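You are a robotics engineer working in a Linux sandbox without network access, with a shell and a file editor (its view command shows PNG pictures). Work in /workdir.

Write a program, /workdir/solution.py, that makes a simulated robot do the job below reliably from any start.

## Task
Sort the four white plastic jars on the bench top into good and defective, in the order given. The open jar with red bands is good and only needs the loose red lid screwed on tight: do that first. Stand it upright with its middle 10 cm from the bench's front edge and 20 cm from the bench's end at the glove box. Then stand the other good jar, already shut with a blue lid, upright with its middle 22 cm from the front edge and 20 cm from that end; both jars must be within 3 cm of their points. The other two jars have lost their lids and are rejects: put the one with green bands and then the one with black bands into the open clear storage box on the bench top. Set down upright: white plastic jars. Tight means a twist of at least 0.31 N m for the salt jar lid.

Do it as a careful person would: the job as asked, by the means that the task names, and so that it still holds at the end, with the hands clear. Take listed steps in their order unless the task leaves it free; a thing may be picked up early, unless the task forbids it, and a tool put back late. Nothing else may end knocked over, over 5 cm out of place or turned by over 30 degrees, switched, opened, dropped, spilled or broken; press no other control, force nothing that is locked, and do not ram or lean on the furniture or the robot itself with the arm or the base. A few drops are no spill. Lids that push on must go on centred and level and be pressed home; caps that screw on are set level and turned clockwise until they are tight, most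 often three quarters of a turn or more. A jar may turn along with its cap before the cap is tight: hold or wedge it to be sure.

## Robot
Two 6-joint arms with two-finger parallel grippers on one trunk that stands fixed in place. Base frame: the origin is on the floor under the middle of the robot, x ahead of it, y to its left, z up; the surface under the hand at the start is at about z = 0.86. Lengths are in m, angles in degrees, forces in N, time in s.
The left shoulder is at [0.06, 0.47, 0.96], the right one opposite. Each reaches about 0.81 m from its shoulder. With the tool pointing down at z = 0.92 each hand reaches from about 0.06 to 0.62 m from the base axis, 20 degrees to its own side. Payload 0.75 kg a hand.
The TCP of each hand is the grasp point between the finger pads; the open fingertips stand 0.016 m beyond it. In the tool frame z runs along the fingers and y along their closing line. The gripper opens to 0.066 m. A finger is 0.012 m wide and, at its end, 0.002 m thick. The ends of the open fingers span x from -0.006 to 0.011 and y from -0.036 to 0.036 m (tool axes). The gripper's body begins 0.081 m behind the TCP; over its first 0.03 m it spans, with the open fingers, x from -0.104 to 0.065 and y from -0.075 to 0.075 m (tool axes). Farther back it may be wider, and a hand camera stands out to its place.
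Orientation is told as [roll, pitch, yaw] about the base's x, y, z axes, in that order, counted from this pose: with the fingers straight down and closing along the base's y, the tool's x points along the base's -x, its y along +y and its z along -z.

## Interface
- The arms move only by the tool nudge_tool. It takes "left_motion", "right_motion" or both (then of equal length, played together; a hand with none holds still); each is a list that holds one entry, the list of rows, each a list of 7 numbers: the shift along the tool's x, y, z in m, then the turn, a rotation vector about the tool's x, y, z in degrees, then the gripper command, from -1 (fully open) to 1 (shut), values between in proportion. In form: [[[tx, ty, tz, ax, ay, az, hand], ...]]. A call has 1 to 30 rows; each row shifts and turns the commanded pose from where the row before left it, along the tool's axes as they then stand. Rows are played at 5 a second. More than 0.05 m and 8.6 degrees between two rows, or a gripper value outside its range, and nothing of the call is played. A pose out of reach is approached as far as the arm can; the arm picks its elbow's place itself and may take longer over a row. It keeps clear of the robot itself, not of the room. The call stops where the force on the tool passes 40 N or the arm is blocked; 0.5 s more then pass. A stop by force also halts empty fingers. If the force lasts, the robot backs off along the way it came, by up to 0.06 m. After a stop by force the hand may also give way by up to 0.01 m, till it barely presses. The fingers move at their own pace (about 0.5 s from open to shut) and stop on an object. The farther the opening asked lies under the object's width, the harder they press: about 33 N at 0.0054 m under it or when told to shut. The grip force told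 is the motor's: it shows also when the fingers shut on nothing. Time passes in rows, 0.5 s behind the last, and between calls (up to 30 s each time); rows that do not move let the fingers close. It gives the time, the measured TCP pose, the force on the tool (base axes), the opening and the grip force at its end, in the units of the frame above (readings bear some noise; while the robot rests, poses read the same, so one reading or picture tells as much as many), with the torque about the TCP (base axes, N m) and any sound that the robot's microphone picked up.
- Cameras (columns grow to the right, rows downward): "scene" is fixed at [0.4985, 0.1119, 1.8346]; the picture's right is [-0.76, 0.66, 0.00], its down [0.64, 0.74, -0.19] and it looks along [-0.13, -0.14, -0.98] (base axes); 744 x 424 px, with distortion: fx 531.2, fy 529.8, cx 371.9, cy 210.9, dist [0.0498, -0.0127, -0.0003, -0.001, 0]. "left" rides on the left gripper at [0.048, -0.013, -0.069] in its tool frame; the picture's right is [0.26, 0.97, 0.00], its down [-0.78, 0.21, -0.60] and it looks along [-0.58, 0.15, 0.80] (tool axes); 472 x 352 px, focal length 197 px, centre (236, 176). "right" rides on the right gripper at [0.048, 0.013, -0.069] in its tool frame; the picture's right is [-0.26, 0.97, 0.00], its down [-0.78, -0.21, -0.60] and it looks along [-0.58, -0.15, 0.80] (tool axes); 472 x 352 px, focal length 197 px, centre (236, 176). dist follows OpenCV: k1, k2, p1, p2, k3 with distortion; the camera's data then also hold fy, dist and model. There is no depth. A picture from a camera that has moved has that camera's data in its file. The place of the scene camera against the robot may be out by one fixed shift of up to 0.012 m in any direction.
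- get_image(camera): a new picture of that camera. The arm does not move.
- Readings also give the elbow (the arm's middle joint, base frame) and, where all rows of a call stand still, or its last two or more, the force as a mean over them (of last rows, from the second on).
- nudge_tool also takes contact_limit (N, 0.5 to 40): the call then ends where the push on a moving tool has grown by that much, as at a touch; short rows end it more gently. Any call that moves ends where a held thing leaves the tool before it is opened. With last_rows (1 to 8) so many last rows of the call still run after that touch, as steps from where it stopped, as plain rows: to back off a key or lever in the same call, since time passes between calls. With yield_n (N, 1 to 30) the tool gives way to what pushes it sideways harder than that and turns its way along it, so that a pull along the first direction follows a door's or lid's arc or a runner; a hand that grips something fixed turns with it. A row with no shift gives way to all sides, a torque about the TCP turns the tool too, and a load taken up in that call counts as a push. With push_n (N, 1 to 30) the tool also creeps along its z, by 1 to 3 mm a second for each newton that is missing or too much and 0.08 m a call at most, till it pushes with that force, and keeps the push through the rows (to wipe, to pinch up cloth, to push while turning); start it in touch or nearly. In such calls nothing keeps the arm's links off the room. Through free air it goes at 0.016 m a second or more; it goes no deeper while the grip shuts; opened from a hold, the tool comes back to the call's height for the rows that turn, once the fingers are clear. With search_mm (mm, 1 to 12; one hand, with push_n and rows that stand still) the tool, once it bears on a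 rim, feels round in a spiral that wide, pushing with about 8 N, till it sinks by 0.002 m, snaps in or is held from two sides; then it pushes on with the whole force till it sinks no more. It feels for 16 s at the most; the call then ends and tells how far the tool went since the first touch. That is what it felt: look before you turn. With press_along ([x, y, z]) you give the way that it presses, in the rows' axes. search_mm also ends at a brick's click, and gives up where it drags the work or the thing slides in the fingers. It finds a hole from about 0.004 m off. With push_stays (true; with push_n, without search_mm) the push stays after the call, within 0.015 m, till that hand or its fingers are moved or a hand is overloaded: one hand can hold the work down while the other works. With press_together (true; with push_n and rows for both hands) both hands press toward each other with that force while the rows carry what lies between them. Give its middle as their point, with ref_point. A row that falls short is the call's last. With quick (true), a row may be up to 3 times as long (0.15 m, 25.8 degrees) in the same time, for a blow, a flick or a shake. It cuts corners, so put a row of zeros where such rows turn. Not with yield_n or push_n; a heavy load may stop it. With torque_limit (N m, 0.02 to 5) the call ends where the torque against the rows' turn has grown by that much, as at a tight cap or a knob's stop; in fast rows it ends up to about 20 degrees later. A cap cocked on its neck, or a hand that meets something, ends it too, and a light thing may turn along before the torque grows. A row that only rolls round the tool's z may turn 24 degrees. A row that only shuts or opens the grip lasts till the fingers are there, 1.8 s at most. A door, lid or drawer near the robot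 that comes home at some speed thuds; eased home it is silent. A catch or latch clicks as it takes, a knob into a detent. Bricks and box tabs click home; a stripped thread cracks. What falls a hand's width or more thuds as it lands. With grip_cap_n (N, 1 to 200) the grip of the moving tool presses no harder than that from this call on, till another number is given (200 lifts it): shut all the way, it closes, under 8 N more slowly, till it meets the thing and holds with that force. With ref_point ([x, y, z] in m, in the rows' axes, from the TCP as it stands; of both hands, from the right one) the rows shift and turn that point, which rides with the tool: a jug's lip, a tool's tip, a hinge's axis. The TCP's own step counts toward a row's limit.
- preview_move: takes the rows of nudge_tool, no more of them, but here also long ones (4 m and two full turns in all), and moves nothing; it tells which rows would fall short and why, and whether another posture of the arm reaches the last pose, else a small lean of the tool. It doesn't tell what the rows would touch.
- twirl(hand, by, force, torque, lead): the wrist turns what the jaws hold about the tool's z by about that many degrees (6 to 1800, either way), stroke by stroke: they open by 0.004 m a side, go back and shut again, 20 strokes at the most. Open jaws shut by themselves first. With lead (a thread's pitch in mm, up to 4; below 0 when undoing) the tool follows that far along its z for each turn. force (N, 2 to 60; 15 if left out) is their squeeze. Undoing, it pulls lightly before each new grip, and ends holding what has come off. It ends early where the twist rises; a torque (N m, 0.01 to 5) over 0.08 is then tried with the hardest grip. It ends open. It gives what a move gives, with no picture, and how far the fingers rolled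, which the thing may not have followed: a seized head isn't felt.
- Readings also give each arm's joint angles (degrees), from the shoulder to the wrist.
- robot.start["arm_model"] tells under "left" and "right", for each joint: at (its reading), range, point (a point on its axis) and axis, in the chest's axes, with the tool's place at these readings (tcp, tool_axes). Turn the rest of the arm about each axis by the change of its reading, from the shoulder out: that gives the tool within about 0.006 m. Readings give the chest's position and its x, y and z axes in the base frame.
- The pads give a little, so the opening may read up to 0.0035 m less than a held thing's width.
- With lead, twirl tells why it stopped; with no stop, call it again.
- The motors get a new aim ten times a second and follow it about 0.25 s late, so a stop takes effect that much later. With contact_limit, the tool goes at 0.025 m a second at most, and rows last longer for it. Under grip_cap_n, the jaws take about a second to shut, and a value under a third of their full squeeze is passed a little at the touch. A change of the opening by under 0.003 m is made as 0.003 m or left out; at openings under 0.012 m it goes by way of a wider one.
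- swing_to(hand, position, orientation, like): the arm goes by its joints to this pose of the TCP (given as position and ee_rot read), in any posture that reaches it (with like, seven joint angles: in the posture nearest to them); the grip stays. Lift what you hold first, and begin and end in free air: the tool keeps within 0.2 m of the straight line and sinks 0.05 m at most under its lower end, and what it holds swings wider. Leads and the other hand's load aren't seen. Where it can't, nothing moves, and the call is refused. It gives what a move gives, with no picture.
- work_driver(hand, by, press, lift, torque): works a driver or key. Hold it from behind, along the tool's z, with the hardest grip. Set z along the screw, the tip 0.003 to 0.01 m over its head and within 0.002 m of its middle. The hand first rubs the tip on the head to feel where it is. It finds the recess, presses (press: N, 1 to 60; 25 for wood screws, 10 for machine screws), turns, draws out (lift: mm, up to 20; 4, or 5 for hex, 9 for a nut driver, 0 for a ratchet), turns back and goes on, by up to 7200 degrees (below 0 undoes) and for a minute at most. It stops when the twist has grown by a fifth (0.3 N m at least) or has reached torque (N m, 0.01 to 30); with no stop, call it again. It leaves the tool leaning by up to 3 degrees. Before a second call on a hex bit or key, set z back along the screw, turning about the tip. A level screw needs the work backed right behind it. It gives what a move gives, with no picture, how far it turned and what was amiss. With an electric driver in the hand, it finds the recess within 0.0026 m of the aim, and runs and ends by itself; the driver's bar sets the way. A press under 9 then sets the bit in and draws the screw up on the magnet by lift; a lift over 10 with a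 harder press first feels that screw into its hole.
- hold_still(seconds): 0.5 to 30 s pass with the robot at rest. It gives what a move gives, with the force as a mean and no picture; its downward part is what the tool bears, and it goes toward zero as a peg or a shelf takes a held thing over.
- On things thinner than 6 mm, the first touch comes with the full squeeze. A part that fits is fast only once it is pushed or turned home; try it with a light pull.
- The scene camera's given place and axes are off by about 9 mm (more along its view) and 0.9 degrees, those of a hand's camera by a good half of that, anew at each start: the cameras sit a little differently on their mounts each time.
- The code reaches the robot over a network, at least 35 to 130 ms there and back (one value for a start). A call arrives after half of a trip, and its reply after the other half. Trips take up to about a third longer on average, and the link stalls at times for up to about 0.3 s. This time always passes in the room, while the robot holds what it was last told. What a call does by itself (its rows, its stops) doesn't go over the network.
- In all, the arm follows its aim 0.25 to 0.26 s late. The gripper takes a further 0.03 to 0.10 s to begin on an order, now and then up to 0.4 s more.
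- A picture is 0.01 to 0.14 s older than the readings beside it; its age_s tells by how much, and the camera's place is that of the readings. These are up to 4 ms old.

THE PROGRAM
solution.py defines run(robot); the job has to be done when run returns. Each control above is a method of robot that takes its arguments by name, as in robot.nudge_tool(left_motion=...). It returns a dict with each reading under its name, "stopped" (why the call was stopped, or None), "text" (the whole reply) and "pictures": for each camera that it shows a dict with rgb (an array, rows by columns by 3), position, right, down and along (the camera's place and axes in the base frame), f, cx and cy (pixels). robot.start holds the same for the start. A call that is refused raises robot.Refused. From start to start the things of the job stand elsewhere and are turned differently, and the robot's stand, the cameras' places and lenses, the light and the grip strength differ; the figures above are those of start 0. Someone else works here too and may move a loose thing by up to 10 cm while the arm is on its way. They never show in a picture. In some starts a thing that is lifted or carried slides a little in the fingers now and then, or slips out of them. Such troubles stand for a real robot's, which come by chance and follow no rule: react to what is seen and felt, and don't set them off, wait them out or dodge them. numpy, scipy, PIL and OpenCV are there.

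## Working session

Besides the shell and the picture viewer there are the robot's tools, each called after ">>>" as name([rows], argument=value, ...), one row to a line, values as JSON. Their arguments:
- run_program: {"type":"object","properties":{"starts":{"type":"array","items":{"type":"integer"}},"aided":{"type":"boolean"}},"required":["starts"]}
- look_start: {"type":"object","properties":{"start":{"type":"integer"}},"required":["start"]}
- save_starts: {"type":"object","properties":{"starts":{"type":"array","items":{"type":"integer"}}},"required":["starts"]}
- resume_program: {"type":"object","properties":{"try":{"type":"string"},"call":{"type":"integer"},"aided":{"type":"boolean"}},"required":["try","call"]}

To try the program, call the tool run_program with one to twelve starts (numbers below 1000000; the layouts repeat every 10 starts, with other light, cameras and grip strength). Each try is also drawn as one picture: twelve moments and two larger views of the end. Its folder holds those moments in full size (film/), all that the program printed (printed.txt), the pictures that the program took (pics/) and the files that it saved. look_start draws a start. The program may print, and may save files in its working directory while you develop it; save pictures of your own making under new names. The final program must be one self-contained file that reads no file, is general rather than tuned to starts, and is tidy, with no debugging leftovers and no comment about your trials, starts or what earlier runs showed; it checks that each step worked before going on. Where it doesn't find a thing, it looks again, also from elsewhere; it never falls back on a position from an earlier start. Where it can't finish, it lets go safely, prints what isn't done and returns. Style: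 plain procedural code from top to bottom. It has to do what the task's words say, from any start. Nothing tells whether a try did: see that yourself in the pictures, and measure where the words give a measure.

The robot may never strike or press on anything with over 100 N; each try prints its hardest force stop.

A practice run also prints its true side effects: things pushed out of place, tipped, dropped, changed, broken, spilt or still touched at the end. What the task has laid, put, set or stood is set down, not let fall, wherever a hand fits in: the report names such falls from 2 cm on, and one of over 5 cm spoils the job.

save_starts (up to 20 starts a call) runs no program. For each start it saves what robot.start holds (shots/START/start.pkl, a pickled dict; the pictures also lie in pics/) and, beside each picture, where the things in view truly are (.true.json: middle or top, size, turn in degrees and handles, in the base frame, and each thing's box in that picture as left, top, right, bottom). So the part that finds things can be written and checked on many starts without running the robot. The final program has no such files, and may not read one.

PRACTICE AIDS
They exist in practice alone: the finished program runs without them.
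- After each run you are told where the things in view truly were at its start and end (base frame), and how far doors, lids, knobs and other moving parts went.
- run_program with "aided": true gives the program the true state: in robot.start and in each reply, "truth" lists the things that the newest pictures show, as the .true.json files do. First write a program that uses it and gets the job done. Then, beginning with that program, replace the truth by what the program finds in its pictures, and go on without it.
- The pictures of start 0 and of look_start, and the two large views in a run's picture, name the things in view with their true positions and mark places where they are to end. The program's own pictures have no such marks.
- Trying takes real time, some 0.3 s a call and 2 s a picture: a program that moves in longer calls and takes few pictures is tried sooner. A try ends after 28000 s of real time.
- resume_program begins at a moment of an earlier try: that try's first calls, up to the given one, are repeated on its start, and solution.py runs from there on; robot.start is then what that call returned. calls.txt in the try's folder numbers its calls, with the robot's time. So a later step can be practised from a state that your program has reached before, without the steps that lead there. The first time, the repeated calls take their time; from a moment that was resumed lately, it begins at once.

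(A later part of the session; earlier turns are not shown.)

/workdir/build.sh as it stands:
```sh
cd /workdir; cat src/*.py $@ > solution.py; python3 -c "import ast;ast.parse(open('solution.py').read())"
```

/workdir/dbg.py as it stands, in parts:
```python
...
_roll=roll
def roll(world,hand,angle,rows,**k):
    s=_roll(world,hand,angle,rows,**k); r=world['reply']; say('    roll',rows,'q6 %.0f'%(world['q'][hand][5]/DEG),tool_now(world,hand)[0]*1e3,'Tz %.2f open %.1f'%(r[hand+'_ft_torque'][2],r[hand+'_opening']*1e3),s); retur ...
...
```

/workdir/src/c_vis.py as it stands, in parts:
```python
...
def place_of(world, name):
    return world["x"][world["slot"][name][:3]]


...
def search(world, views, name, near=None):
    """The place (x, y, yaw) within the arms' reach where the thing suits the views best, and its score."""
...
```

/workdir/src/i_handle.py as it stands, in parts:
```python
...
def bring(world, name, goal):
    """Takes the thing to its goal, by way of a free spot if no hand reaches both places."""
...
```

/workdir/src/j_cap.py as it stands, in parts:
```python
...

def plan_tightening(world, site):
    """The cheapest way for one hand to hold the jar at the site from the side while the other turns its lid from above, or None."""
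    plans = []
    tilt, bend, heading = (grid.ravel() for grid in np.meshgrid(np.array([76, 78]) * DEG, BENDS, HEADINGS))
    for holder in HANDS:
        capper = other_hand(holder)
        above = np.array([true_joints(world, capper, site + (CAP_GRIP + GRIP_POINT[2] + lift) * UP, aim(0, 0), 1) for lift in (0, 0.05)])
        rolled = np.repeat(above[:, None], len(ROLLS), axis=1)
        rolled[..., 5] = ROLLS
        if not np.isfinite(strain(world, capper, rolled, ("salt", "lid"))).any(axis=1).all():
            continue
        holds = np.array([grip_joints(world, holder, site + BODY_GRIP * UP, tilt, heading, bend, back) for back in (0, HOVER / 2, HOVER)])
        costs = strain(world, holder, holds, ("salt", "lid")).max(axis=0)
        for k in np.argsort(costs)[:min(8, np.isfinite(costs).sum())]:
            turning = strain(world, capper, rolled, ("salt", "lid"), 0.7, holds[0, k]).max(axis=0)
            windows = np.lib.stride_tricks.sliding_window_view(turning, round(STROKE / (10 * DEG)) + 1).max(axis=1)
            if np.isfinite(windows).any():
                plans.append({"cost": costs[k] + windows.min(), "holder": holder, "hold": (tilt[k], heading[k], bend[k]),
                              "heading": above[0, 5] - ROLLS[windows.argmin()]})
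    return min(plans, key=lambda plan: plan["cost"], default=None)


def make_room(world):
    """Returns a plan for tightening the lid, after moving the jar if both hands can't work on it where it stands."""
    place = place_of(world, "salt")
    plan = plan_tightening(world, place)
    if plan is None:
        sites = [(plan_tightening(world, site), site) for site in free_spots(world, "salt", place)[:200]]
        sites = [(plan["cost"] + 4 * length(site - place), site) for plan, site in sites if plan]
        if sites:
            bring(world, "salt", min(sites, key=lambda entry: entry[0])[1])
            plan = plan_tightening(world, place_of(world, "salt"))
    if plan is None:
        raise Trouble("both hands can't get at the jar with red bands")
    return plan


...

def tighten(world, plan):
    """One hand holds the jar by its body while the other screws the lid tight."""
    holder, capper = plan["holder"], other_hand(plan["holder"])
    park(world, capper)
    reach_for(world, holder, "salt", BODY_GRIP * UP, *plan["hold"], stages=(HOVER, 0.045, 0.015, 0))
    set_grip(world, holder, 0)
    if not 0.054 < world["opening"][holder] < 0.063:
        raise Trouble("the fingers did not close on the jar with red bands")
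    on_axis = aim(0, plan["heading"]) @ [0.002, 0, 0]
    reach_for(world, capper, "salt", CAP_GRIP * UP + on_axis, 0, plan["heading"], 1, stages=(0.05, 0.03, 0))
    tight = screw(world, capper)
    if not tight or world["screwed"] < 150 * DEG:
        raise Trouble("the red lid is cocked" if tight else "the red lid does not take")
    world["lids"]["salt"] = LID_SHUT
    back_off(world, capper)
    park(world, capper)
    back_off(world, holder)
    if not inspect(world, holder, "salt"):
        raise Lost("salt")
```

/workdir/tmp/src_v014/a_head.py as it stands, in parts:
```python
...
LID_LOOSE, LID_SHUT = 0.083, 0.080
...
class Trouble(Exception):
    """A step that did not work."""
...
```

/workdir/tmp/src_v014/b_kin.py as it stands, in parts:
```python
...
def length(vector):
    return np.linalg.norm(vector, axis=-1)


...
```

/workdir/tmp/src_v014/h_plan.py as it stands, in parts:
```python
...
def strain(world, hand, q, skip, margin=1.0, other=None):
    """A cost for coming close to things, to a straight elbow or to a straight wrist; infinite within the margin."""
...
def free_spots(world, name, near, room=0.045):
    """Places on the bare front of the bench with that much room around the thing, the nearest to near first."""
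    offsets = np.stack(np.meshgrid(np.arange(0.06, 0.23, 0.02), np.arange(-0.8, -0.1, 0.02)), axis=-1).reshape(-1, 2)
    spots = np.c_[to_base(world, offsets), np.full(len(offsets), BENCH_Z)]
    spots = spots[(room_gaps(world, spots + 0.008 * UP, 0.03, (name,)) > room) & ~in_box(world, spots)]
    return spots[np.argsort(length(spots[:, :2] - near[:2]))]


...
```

```bash
cd /workdir; for s in 110 111 112 113 114 115; do echo "== $s"; grep -E "sink lid|^END|^!!|SOUND|STOP" runs/015_start$s/dbg.txt | cut -c1-170; done; echo; grep -E "roll (30|12)" runs/015_start110/dbg.txt runs/015_start113/dbg.txt | cut -c15-120;  grep -E "roll 1 " runs/015_start110/dbg.txt | awk '{printf "%s ",$(NF-3)}'
```

```text
== 110
   sink lid False [ 0.2 -0.8  9.1] -> [ 1.5 -3.1  6.0] to [ 406.5  104.4  948.0]
   sink lid False [ 0.6 -0.1  8.8] -> [ 0.6 -1.6  6.1] to [ 407.6  104.4  948.0]
   sink lid False [ 0.8  0.1  8.4] -> [ 1.2 -1.4  5.5] to [ 405.7  105.1  948.0]
   sink lid False [ 0.1 -0.0  9.5] -> [ 0.4 -1.1  6.0] to [ 406.9  103.4  948.0]
   sink lid True [ 0.7 -0.9  8.9] -> [ 0.3 -0.1 -3.4] to [ 406.9  105.5  948.0]
   sink lid True [ 0.3 -0.1  2.6] -> [ 1.4 -1.3  2.4] to [ 406.9  105.5  942.0]
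!! pick_up Trouble('the jar with green bands has been moved') 321.8s  r [ 561.0  -97.2 1011.2] q3 72 q6 -5 F [-16.7 -10.9  -2.1] T [-32.0  28.0  -1.0] o 66.0 g 0
END {'salt': array([ 389.8,  243.3,  860.0]), 'blue': array([ 509.9,  244.3,  860.0]), 'green': array([ 475.4, -265.2,  865.0]), 'black': array([ 440.8, -349.8,  865.0]),
== 111
   sink lid False [-0.6 -0.6  7.6] -> [ 1.5 -1.1  5.2] to [ 317.5   82.2  948.0]
   sink lid False [ 0.3  0.7  8.0] -> [ 1.3 -0.5  5.2] to [ 318.6   82.2  948.0]
   sink lid False [-0.0 -0.4  8.6] -> [ 1.0 -0.7  5.3] to [ 316.6   82.9  948.0]
   sink lid False [-0.0  0.4  8.5] -> [ 1.3  0.3  5.3] to [ 317.8   81.2  948.0]
   sink lid False [-0.9  0.0  9.0] -> [-0.0  0.1  5.2] to [ 317.8   83.3  948.0]
   sink lid False [-0.7 -0.2  8.4] -> [ 0.3 -0.7  5.2] to [ 316.6   81.6  948.0]
   sink lid False [-0.5  0.1  7.6] -> [ 2.4 -0.5  5.2] to [ 317.5   82.0  948.0]
   sink lid True [ 0.4 -1.1  9.5] -> [ 0.2 -1.4  1.4] to [ 318.6   82.0  948.0]
   sink lid True [ 0.2 -1.4  7.4] -> [-0.4 -0.6  1.7] to [ 318.6   82.0  942.0]
!! pick_up Trouble('the jar with green bands has been moved') 322.1s  r [ 478.5  -93.6 1022.4] q3 72 q6 20 F [-14.7 -13.6  -3.3] T [-24.0  32.0  -4.0] o 66.0 g 0
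END {'salt': array([ 337.4,  334.7,  860.0]), 'blue': array([ 458.9,  332.2,  860.0]), 'green': array([ 370.4, -342.4,  865.0]), 'black': array([ 322.6, -266.2,  865.0]),
== 112
   sink lid True [-0.4 -1.0  9.8] -> [ 0.3  0.3  1.4] to [ 377.8   94.4  948.0]
   sink lid True [ 0.3  0.3  7.4] -> [ 0.3  1.2  2.2] to [ 377.8   94.4  942.0]
STOP 244.2s stopped in row 7 (left hand): the held thing left the tool; the comman l [ 378.4  151.9  973.5] q3 92 q6 2 F [ 3.7 -3.8  2.7] T [31.0 17.0 -1.0] o 0.0 g 25
!! put_down Lost('salt') 244.2s stopped in row 7 (left hand): the held thing left the tool; the comman l [ 378.4  151.9  973.5] q3 92 q6 2 F [ 3.7 -3.8  2.7] T [31.0 17.0
!! pick_up Trouble('the jar with green bands has been moved') 401.8s  r [ 503.6 -156.6 1021.6] q3 81 q6 8 F [-11.7  -8.1  -2.2] T [-22.0  39.0  -3.0] o 65.5 g 0
END {'salt': array([ 379.0,  253.4,  860.0]), 'blue': array([ 497.4,  255.3,  860.0]), 'green': array([ 427.3, -346.1,  865.0]), 'black': array([ 406.5, -437.4,  865.0]),
== 113
   sink lid False [-0.6 -0.4 10.4] -> [ 0.9 -2.0  5.7] to [ 389.3  128.3  948.0]
   sink lid True [-0.6 -0.4  8.6] -> [-0.6 -0.1  2.1] to [ 390.4  128.3  948.0]
   sink lid True [-0.6 -0.1  8.1] -> [-0.5 -0.1  2.5] to [ 390.4  128.3  942.0]
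!! pick_up Trouble('the fingers did not close on the jar with black bands') 360.7s  r [387.8 -82.1 951.4] q3 76 q6 -69 F [ 7.9  7.5  1.5] T [-37.0  23.0  10.0] o 0.0 g 20
END {'salt': array([ 386.3,  301.1,  860.0]), 'blue': array([ 505.0,  301.9,  860.0]), 'green': array([ 481.0, -288.2,  865.0]), 'black': array([ 359.7, -298.9,  865.0]),
== 114
   sink lid True [ 0.4 -1.0  9.7] -> [-0.3 -0.6 -2.2] to [ 371.9   62.2  948.0]
   sink lid True [-0.3 -0.6  3.8] -> [ 1.2 -1.8  1.8] to [ 371.9   62.2  942.0]
END {'salt': array([ 335.2,  243.3,  860.0]), 'blue': array([ 456.2,  241.1,  860.0]), 'green': array([ 373.7, -400.2,  865.0]), 'black': array([ 306.6, -335.6,  865.0]),
== 115
   sink lid False [-0.9 -0.2  6.9] -> [ 0.9 -0.1  4.3] to [ 399.3   95.9  948.0]
   sink lid True [-0.7 -0.2  8.8] -> [-0.3 -0.3  0.6] to [ 400.4   95.9  948.0]
   sink lid True [-0.3 -0.3  6.6] -> [ 0.5 -0.6  3.1] to [ 400.4   95.9  942.0]
STOP 201.9s stopped in row 7 (left hand): the held thing left the tool; the comman l [ 376.8  151.9  975.6] q3 96 q6 -6 F [-4.7  5.3 -4.3] T [-18.0 -32.0  -3.0] o 0.0 g 2
!! put_down Lost('salt') 201.9s stopped in row 7 (left hand): the held thing left the tool; the comman l [ 376.8  151.9  975.6] q3 96 q6 -6 F [-4.7  5.3 -4.3] T [-18.0 -3
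END {'salt': array([ 335.6,  248.3,  860.0]), 'blue': array([ 455.0,  245.4,  860.0]), 'green': array([ 363.6, -353.7,  865.0]), 'black': array([ 398.8, -274.7,  865.0]),

110/dbg.txt:    roll 30 q6 -30 [ 407.6  106.8  958.1] Tz 0.12 open 49.7 False
110/dbg.txt:    roll 12 q6 -120 [ 407.0  107.4  957.2] Tz -0.01 open 65.7 False
110/dbg.txt:    roll 30 q6 -30 [ 407.8  106.9  960.7] Tz 0.11 open 49.0 False
110/dbg.txt:    roll 12 q6 -119 [ 408.4  109.0  958.0] Tz 0.00 open 65.9 False
110/dbg.txt:    roll 30 q6 -49 [ 408.2  106.4  960.7] Tz -0.20 open 49.9 True
113/dbg.txt:    roll 30 q6 -40 [ 389.2  129.1  958.9] Tz 0.11 open 49.0 False
113/dbg.txt:    roll 12 q6 -129 [ 390.2  130.4  959.3] Tz -0.06 open 66.0 False
113/dbg.txt:    roll 30 q6 -40 [ 391.2  129.1  963.5] Tz 0.13 open 49.6 False
113/dbg.txt:    roll 12 q6 -129 [ 391.4  128.8  963.9] Tz -0.04 open 65.4 False
113/dbg.txt:    roll 30 q6 -60 [ 391.3  129.2  962.6] Tz -0.16 open 49.3 True
0.20 0.35 0.42 0.41 0.47 0.45 0.54 0.56 
```

```bash
cd /workdir && grep -n -B14 -A6 "did not close" runs/015_start113/dbg.txt | cut -c1-200 | head -40; echo ======; grep -n -E "^>|^!!" runs/015_start114/dbg.txt | cut -c1-150 | head -40
```

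```text
156-  v040 333.3s right  {}
157-  settle right [-0.7  0.1  0.5] -> [-0.7  0.1  0.5] 0.0s [-0.0 -0.3  0.3 -0.1 -0.4 -0.2]
158-  settle right [ 0.2 -0.5  2.7] -> [ 0.2 -0.5  2.7] 0.0s [-0.1 -0.5  0.5 -1.1 -0.6  0.3]
159-   sink green True [-0.9  0.2  6.5] -> [ 1.0 -0.9  2.7] to [ 479.4 -287.1  863.0]
160-> back_off 336.9s ['right']
161-  v041 340.9s right  {'green': 0.95}
162-   wanted green True [ 480.2 -287.6  865.0] change [-0.3  0.4 -0.0] [-0.0 -0.0] TRUE [ 474.0 -291.0  910.0] yaw 164 tilt 0.0
163-> pick_up 340.9s ('black', 'right', 15, 1, 110)
164-  v042 347.2s right  {'salt': 0.94, 'blue': 0.96, 'black': 0.7}
165-   wanted black True [388.3 -82.1 860.0] change [ 0.4 -0.3  0.0] [ 0.0  0.0] TRUE [382.0 -84.0 906.0] yaw -130 tilt 0.0
166-  settle right [ 1.8 -0.5  2.9] -> [ 0.3 -0.8 -0.3] 2.9s [-0.1  0.1 -0.1  0.1  0.2 -0.2]
167-  v043 353.6s right  {'salt': 0.95, 'blue': 1.0, 'black': 0.73}
168-   wanted black True [388.3 -82.0 860.0] change [-0.0  0.1  0.0] [ 0.0  0.0] TRUE [382.0 -84.0 906.0] yaw -130 tilt 0.0
169-  settle right [-1.8  0.2 -2.3] -> [ 0.2  0.6 -2.2] 3.0s [-0.0  0.2  0.1  0.2 -0.3 -0.2]
170:!! pick_up Trouble('the fingers did not close on the jar with black bands') 360.7s  r [387.8 -82.1 951.4] q3 76 q6 -69 F [ 7.9  7.5  1.5] T [-37.0  23.0  10.0] o 0.0 g 20
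171-> free_hands 360.7s []
172-> back_off 360.7s ['right']
173-  v044 367.4s scene  {'box': 0.44, 'blue': 0.91, 'green': 0.3, 'black': 0.0, 'salt': 0.96}
174-   search black old 0.11 new 0.64 [388.3 -82.0] [483.5 -68.5] MOVED?
175-  v045 367.4s scene  {'black': 0.81}
176-   search box old 0.29 new 0.47 [ 404.0 -297.7] [ 373.3 -315.3] 
======
1:> survey 0.0s []
2:> pick_up 43.7s ('salt', 'left', 15, 1, -60)
10:> put_down 66.0s [array([ 372.6,   62.8,  860.0])]
25:> back_off 77.7s ['left']
28:> free_hands 82.3s []
30:> pick_up 85.1s ('salt', 'left', 15, 1, -50)
38:> put_down 101.7s [array([ 372.6,   62.8,  860.0])]
53:> back_off 113.4s ['left']
56:> pick_up 117.6s ('lid', 'left', 15, 1, -50)
64:> put_down 136.5s ['mouth']
74:> seat_lid 143.9s [array([ 371.9,   62.2,  943.0])]
80:> back_off 153.4s ['left']
83:> pick_up 157.8s ('salt', 'left', 15, 1, -50)
91:> put_down 178.5s [array([ 372.6,   62.8,  860.0])]
106:> back_off 190.2s ['left']
109:> free_hands 194.4s []
111:> pick_up 198.0s ('salt', 'left', 15, 1, -50)
119:> put_down 219.2s [array([ 372.6,   62.8,  860.0])]
134:> back_off 230.7s ['left']
137:> tighten 234.7s []
172:> back_off 318.4s ['left']
173:> back_off 323.8s ['right']
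176:> pick_up 327.8s ('salt', 'left', 15, 1, -50)
184:> put_down 349.5s [array([ 334.1,  243.1,  860.0])]
199:> back_off 365.1s ['left']
202:> pick_up 369.3s ('blue', 'left', 45, 1, -20)
210:> put_down 383.9s [array([ 454.1,  242.1,  860.0])]
225:> back_off 399.6s ['left']
228:> pick_up 404.3s ('green', 'right', 30, 1, 30)
236:> put_down 420.0s ['box']
253:> back_off 440.0s ['right']
256:> pick_up 444.3s ('black', 'right', 0, 1, 10)
264:> put_down 459.0s ['box']
279:> back_off 476.1s ['right']
282:> free_hands 480.7s []
284:> free_hands 484.5s []
```

```bash
cd /workdir && grep -A45 "^> tighten" runs/015_start113/dbg.txt | cut -c1-170 | tail -32; cat > an9.py <<'EOF'
import re,glob,sys,numpy as np
def nums(s): return np.array([float(x) for x in re.findall(r'-?\d+\.?\d*',s)])
rows=[]
for f in sorted(glob.glob('runs/01[4-9]_*/dbg.txt')+glob.glob('runs/02*/dbg.txt')):
    lid=None; head=None
    for l in open(f):
        if l.startswith('> pick_up'): head=nums(l.split("(")[1])[-1] if "'lid'" in l else None; lid=None
        m=re.search(r'held lid .*mid \[(.*?)\] tilt.*TRUE \[(.*?)\] yaw (-?\d+)',l)
        if m: lid=nums(m[1])-nums(m[2]); yaw=float(m[3])
        m=re.search(r'wanted salt True \[(.*?)\].*TRUE \[(.*?)\]',l)
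        if m and lid is not None and head is not None:
            d=lid-(nums(m[1])+[0,0,46.5]-nums(m[2])); h=np.radians(head+yaw+90)
            rows.append((d[0]*np.cos(h)+d[1]*np.sin(h),-d[0]*np.sin(h)+d[1]*np.cos(h),d[2])); print(f[5:17],round(head+yaw+90),np.round(rows[-1],1)); lid=None; head=None
print(np.median(rows,0),np.std(rows,0))
EOF
python3 an9.py
```

```text
   wanted salt True [ 391.0  126.9  861.9] change [ 1.1 -0.5  0.7] [-0.5 -0.2] TRUE [ 387.0  125.0  908.0] yaw 118 tilt 0.0
  settle left [ 0.5 -1.9  0.8] -> [ 0.3 -0.0 -1.2] 3.0s [ 0.0  0.2 -0.0 -0.0  0.0 -0.1]
  settle left [-0.0 -0.3 -2.3] -> [-0.0 -0.3 -2.3] 0.0s [-0.0  0.0  0.4 -0.1 -0.6 -0.2]
    roll 30 q6 -40 [ 389.2  129.1  958.9] Tz 0.11 open 49.0 False
    roll 12 q6 -129 [ 390.2  130.4  959.3] Tz -0.06 open 66.0 False
  settle left [-0.8  2.0 -2.4] -> [-0.3  0.7  1.1] 3.9s [ 0.0 -0.1 -0.1  0.0  0.4 -0.2]
  settle left [ 0.6  0.6  2.3] -> [ 0.6  0.6  2.3] 0.0s [ 0.1 -0.2 -0.1  0.0  0.1 -0.1]
    roll 30 q6 -40 [ 391.2  129.1  963.5] Tz 0.13 open 49.6 False
    roll 12 q6 -129 [ 391.4  128.8  963.9] Tz -0.04 open 65.4 False
  settle left [ 0.1  0.9  4.4] -> [ 0.6  0.5  1.3] 2.0s [ 0.1 -0.2  0.1  0.1 -0.2  0.1]
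  settle left [ 0.9  0.5  2.1] -> [ 0.9  0.5  2.1] 0.0s [ 0.1 -0.3  0.1  0.1 -0.2  0.2]
    roll 30 q6 -60 [ 391.3  129.2  962.6] Tz -0.16 open 49.3 True
    roll 1 q6 -60 [ 391.3  129.2  962.5] Tz 0.20 open 49.3 False
    roll 1 q6 -59 [ 391.3  129.2  962.5] Tz 0.34 open 49.3 False
    roll 1 q6 -58 [ 391.4  129.0  962.4] Tz 0.38 open 49.3 False
    roll 1 q6 -56 [ 391.2  129.2  962.4] Tz 0.39 open 49.3 False
    roll 1 q6 -55 [ 391.4  129.0  962.3] Tz 0.45 open 49.3 False
    roll 1 q6 -54 [ 391.4  129.0  962.2] Tz 0.47 open 49.3 False
    roll 1 q6 -52 [ 391.0  129.2  962.2] Tz 0.49 open 49.3 False
    roll 1 q6 -51 [ 391.0  129.2  962.4] Tz 0.52 open 49.3 False
    roll 1 q6 -49 [ 391.1  129.1  962.4] Tz 0.62 open 49.3 False
> back_off 203.1s ['left']
> back_off 209.6s ['right']
  v014 213.7s right  {'salt': 0.87, 'blue': 0.8, 'green': 0.57}
   wanted salt True [ 390.0  129.2  860.0] change [-1.0  2.3 -1.9] [-0.0 -0.0] TRUE [ 386.0  126.0  906.0] yaw 118 tilt 0.0
> pick_up 213.7s ('salt', 'left', 0, 1, -40)
  v015 223.0s left  {'salt': 0.87, 'blue': 0.95, 'green': 0.85}
   wanted salt True [ 390.4  128.4  860.0] change [ 0.4 -0.7 -0.0] [ 0.0  0.0] TRUE [ 386.0  126.0  906.0] yaw 118 tilt 0.0
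  settle left [ 0.9  1.0  2.6] -> [ 0.1  0.2 -1.7] 1.0s [ 0.1  0.4 -0.2 -0.2  0.3 -0.0]
  v016 227.4s left  {'salt': 0.87, 'blue': 0.89, 'green': 0.84}
   wanted salt True [ 390.4  128.6  860.0] change [-0.0  0.1  0.0] [ 0.0  0.0] TRUE [ 386.0  126.0  906.0] yaw 118 tilt 0.0
  settle left [-0.1 -0.9 -1.8] -> [-0.4  0.5 -1.3] 4.0s [ 0.0  0.2 -0.0 -0.0  0.2 -0.1]
014_start100 -80 [0.2 1.  0.5]
014_start101 -80 [-1.   0.9  0.1]
014_start102 70 [-0.5  1.3  0.1]
014_start103 100 [2.7 1.3 2.3]
014_start104 -70 [ 0.2  0.9 -0.4]
014_start104 -40 [ 1.  -0.2 -0.9]
014_start105 10 [-0.6  0.3  0.1]
014_start106 -51 [ 1.   0.2 -0.4]
014_start106 -101 [ 0.2  1.1 -0.1]
014_start108 -90 [-0.2 -0.3  0.2]
015_start110 -80 [-0.2  0.3  0.5]
015_start111 -90 [ 0.4  1.5 -0.3]
015_start112 -70 [0.3 0.8 0.1]
015_start113 100 [ 0.2 -0.  -0.1]
015_start114 -50 [0.2 0.2 0.4]
015_start115 10 [-0.   0.3 -0.8]
[0.19489892 0.59663007 0.1       ] [0.79317776 0.54346555 0.69840779]
```

```bash
cd /workdir && python3 - <<'EOF'
def sub(path, old, new):
    s=open(path).read()
    assert s.count(old)==1, (path, old, s.count(old))
    open(path,'w').write(s.replace(old,new))
p='src/j_cap.py'
sub(p,'def plan_tightening(world, site):','def plan_tightening(world, site, margin):')
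sub(p,'strain(world, capper, rolled, ("salt", "lid"))).any','strain(world, capper, rolled, ("salt", "lid"), margin)).any')
sub(p,'strain(world, holder, holds, ("salt", "lid")).max','strain(world, holder, holds, ("salt", "lid"), margin).max')
sub(p,'("salt", "lid"), 0.7, holds[0, k])','("salt", "lid"), 0.7 * margin, holds[0, k])')
s=open(p).read()
a,b=s.index('def make_room'),s.index('def roll')
s=s[:a]+'''def make_room(world, margin):
    """Moves the salt jar if both hands can't work on it with that margin where it stands."""
    place = place_of(world, "salt")
    if plan_tightening(world, place, margin) is None:
        sites = [(plan_tightening(world, site, 1.0), site) for site in free_spots(world, "salt", place)[:200]]
        sites = [(plan["cost"] + 4 * length(site - place), site) for plan, site in sites if plan]
        if not sites:
            raise Trouble("there is no place where both hands get at the jar with red bands")
        bring(world, "salt", min(sites, key=lambda entry: entry[0])[1])


'''+s[b:]
s=s.replace('''def tighten(world, plan):
    """One hand holds the jar by its body while the other screws the lid tight."""
''','''def tighten(world):
    """One hand holds the jar by its body while the other screws the lid tight."""
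    plan = plan_tightening(world, place_of(world, "salt"), 0.75)
    if plan is None:
        raise Trouble("both hands can't get at the jar with red bands")
''')
open(p,'w').write(s)
sub('src/k_job.py','''        make_room(world)
        bring(world, "lid", "mouth")
    if world["lids"]["salt"] == LID_LOOSE:
        tighten(world, make_room(world))
''','''        make_room(world, 0.92)
        bring(world, "lid", "mouth")
    if world["lids"]["salt"] == LID_LOOSE:
        make_room(world, 0.75)
        tighten(world)
''')
EOF
bash build.sh dbg.py
cat > chk.py <<'EOF'
import sys,glob,re
# chk.py RUN : compact digest of the debug logs
for d in sorted(glob.glob(f'runs/{sys.argv[1]}_start*')):
    t=open(d+'/dbg.txt').read()
    print(d[5:], 'pecks',t.count('sink lid False'),'picks',t.count('> pick_up'),'surveys',t.count('> survey'),'boxlooks',t.count('> look_into'),'unseen',len(re.findall(r'wanted \w+ False',t)),re.findall(r'screwed \d+',t),'Tz',re.findall(r'roll 1 .*Tz (\S+)',t)[-1:],'snd',re.findall(r'SOUND(.*)',t))
    for l in t.split('\n'):
        if l.startswith('!!'): print('     ',l[:110])
EOF
python3 chk.py 015
```

```text
015_start110 pecks 4 picks 7 surveys 1 boxlooks 0 unseen 0 ['screwed 259'] Tz ['0.56'] snd []
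      !! pick_up Trouble('the jar with green bands has been moved') 321.8s  r [ 561.0  -97.2 1011.2] q3 72 q6 -5 F [
015_start111 pecks 7 picks 6 surveys 1 boxlooks 0 unseen 0 ['screwed 264'] Tz ['0.62'] snd []
      !! pick_up Trouble('the jar with green bands has been moved') 322.1s  r [ 478.5  -93.6 1022.4] q3 72 q6 20 F [
015_start112 pecks 0 picks 9 surveys 2 boxlooks 0 unseen 0 ['screwed 261'] Tz ['0.53'] snd []
      !! put_down Lost('salt') 244.2s stopped in row 7 (left hand): the held thing left the tool; the comman l [ 378
      !! pick_up Trouble('the jar with green bands has been moved') 401.8s  r [ 503.6 -156.6 1021.6] q3 81 q6 8 F [-
015_start113 pecks 1 picks 6 surveys 1 boxlooks 0 unseen 0 ['screwed 260'] Tz ['0.62'] snd []
      !! pick_up Trouble('the fingers did not close on the jar with black bands') 360.7s  r [387.8 -82.1 951.4] q3 7
015_start114 pecks 0 picks 9 surveys 1 boxlooks 0 unseen 0 ['screwed 261'] Tz ['0.59'] snd []
015_start115 pecks 1 picks 6 surveys 2 boxlooks 0 unseen 0 ['screwed 261'] Tz ['0.58'] snd []
      !! put_down Lost('salt') 201.9s stopped in row 7 (left hand): the held thing left the tool; the comman l [ 376
```

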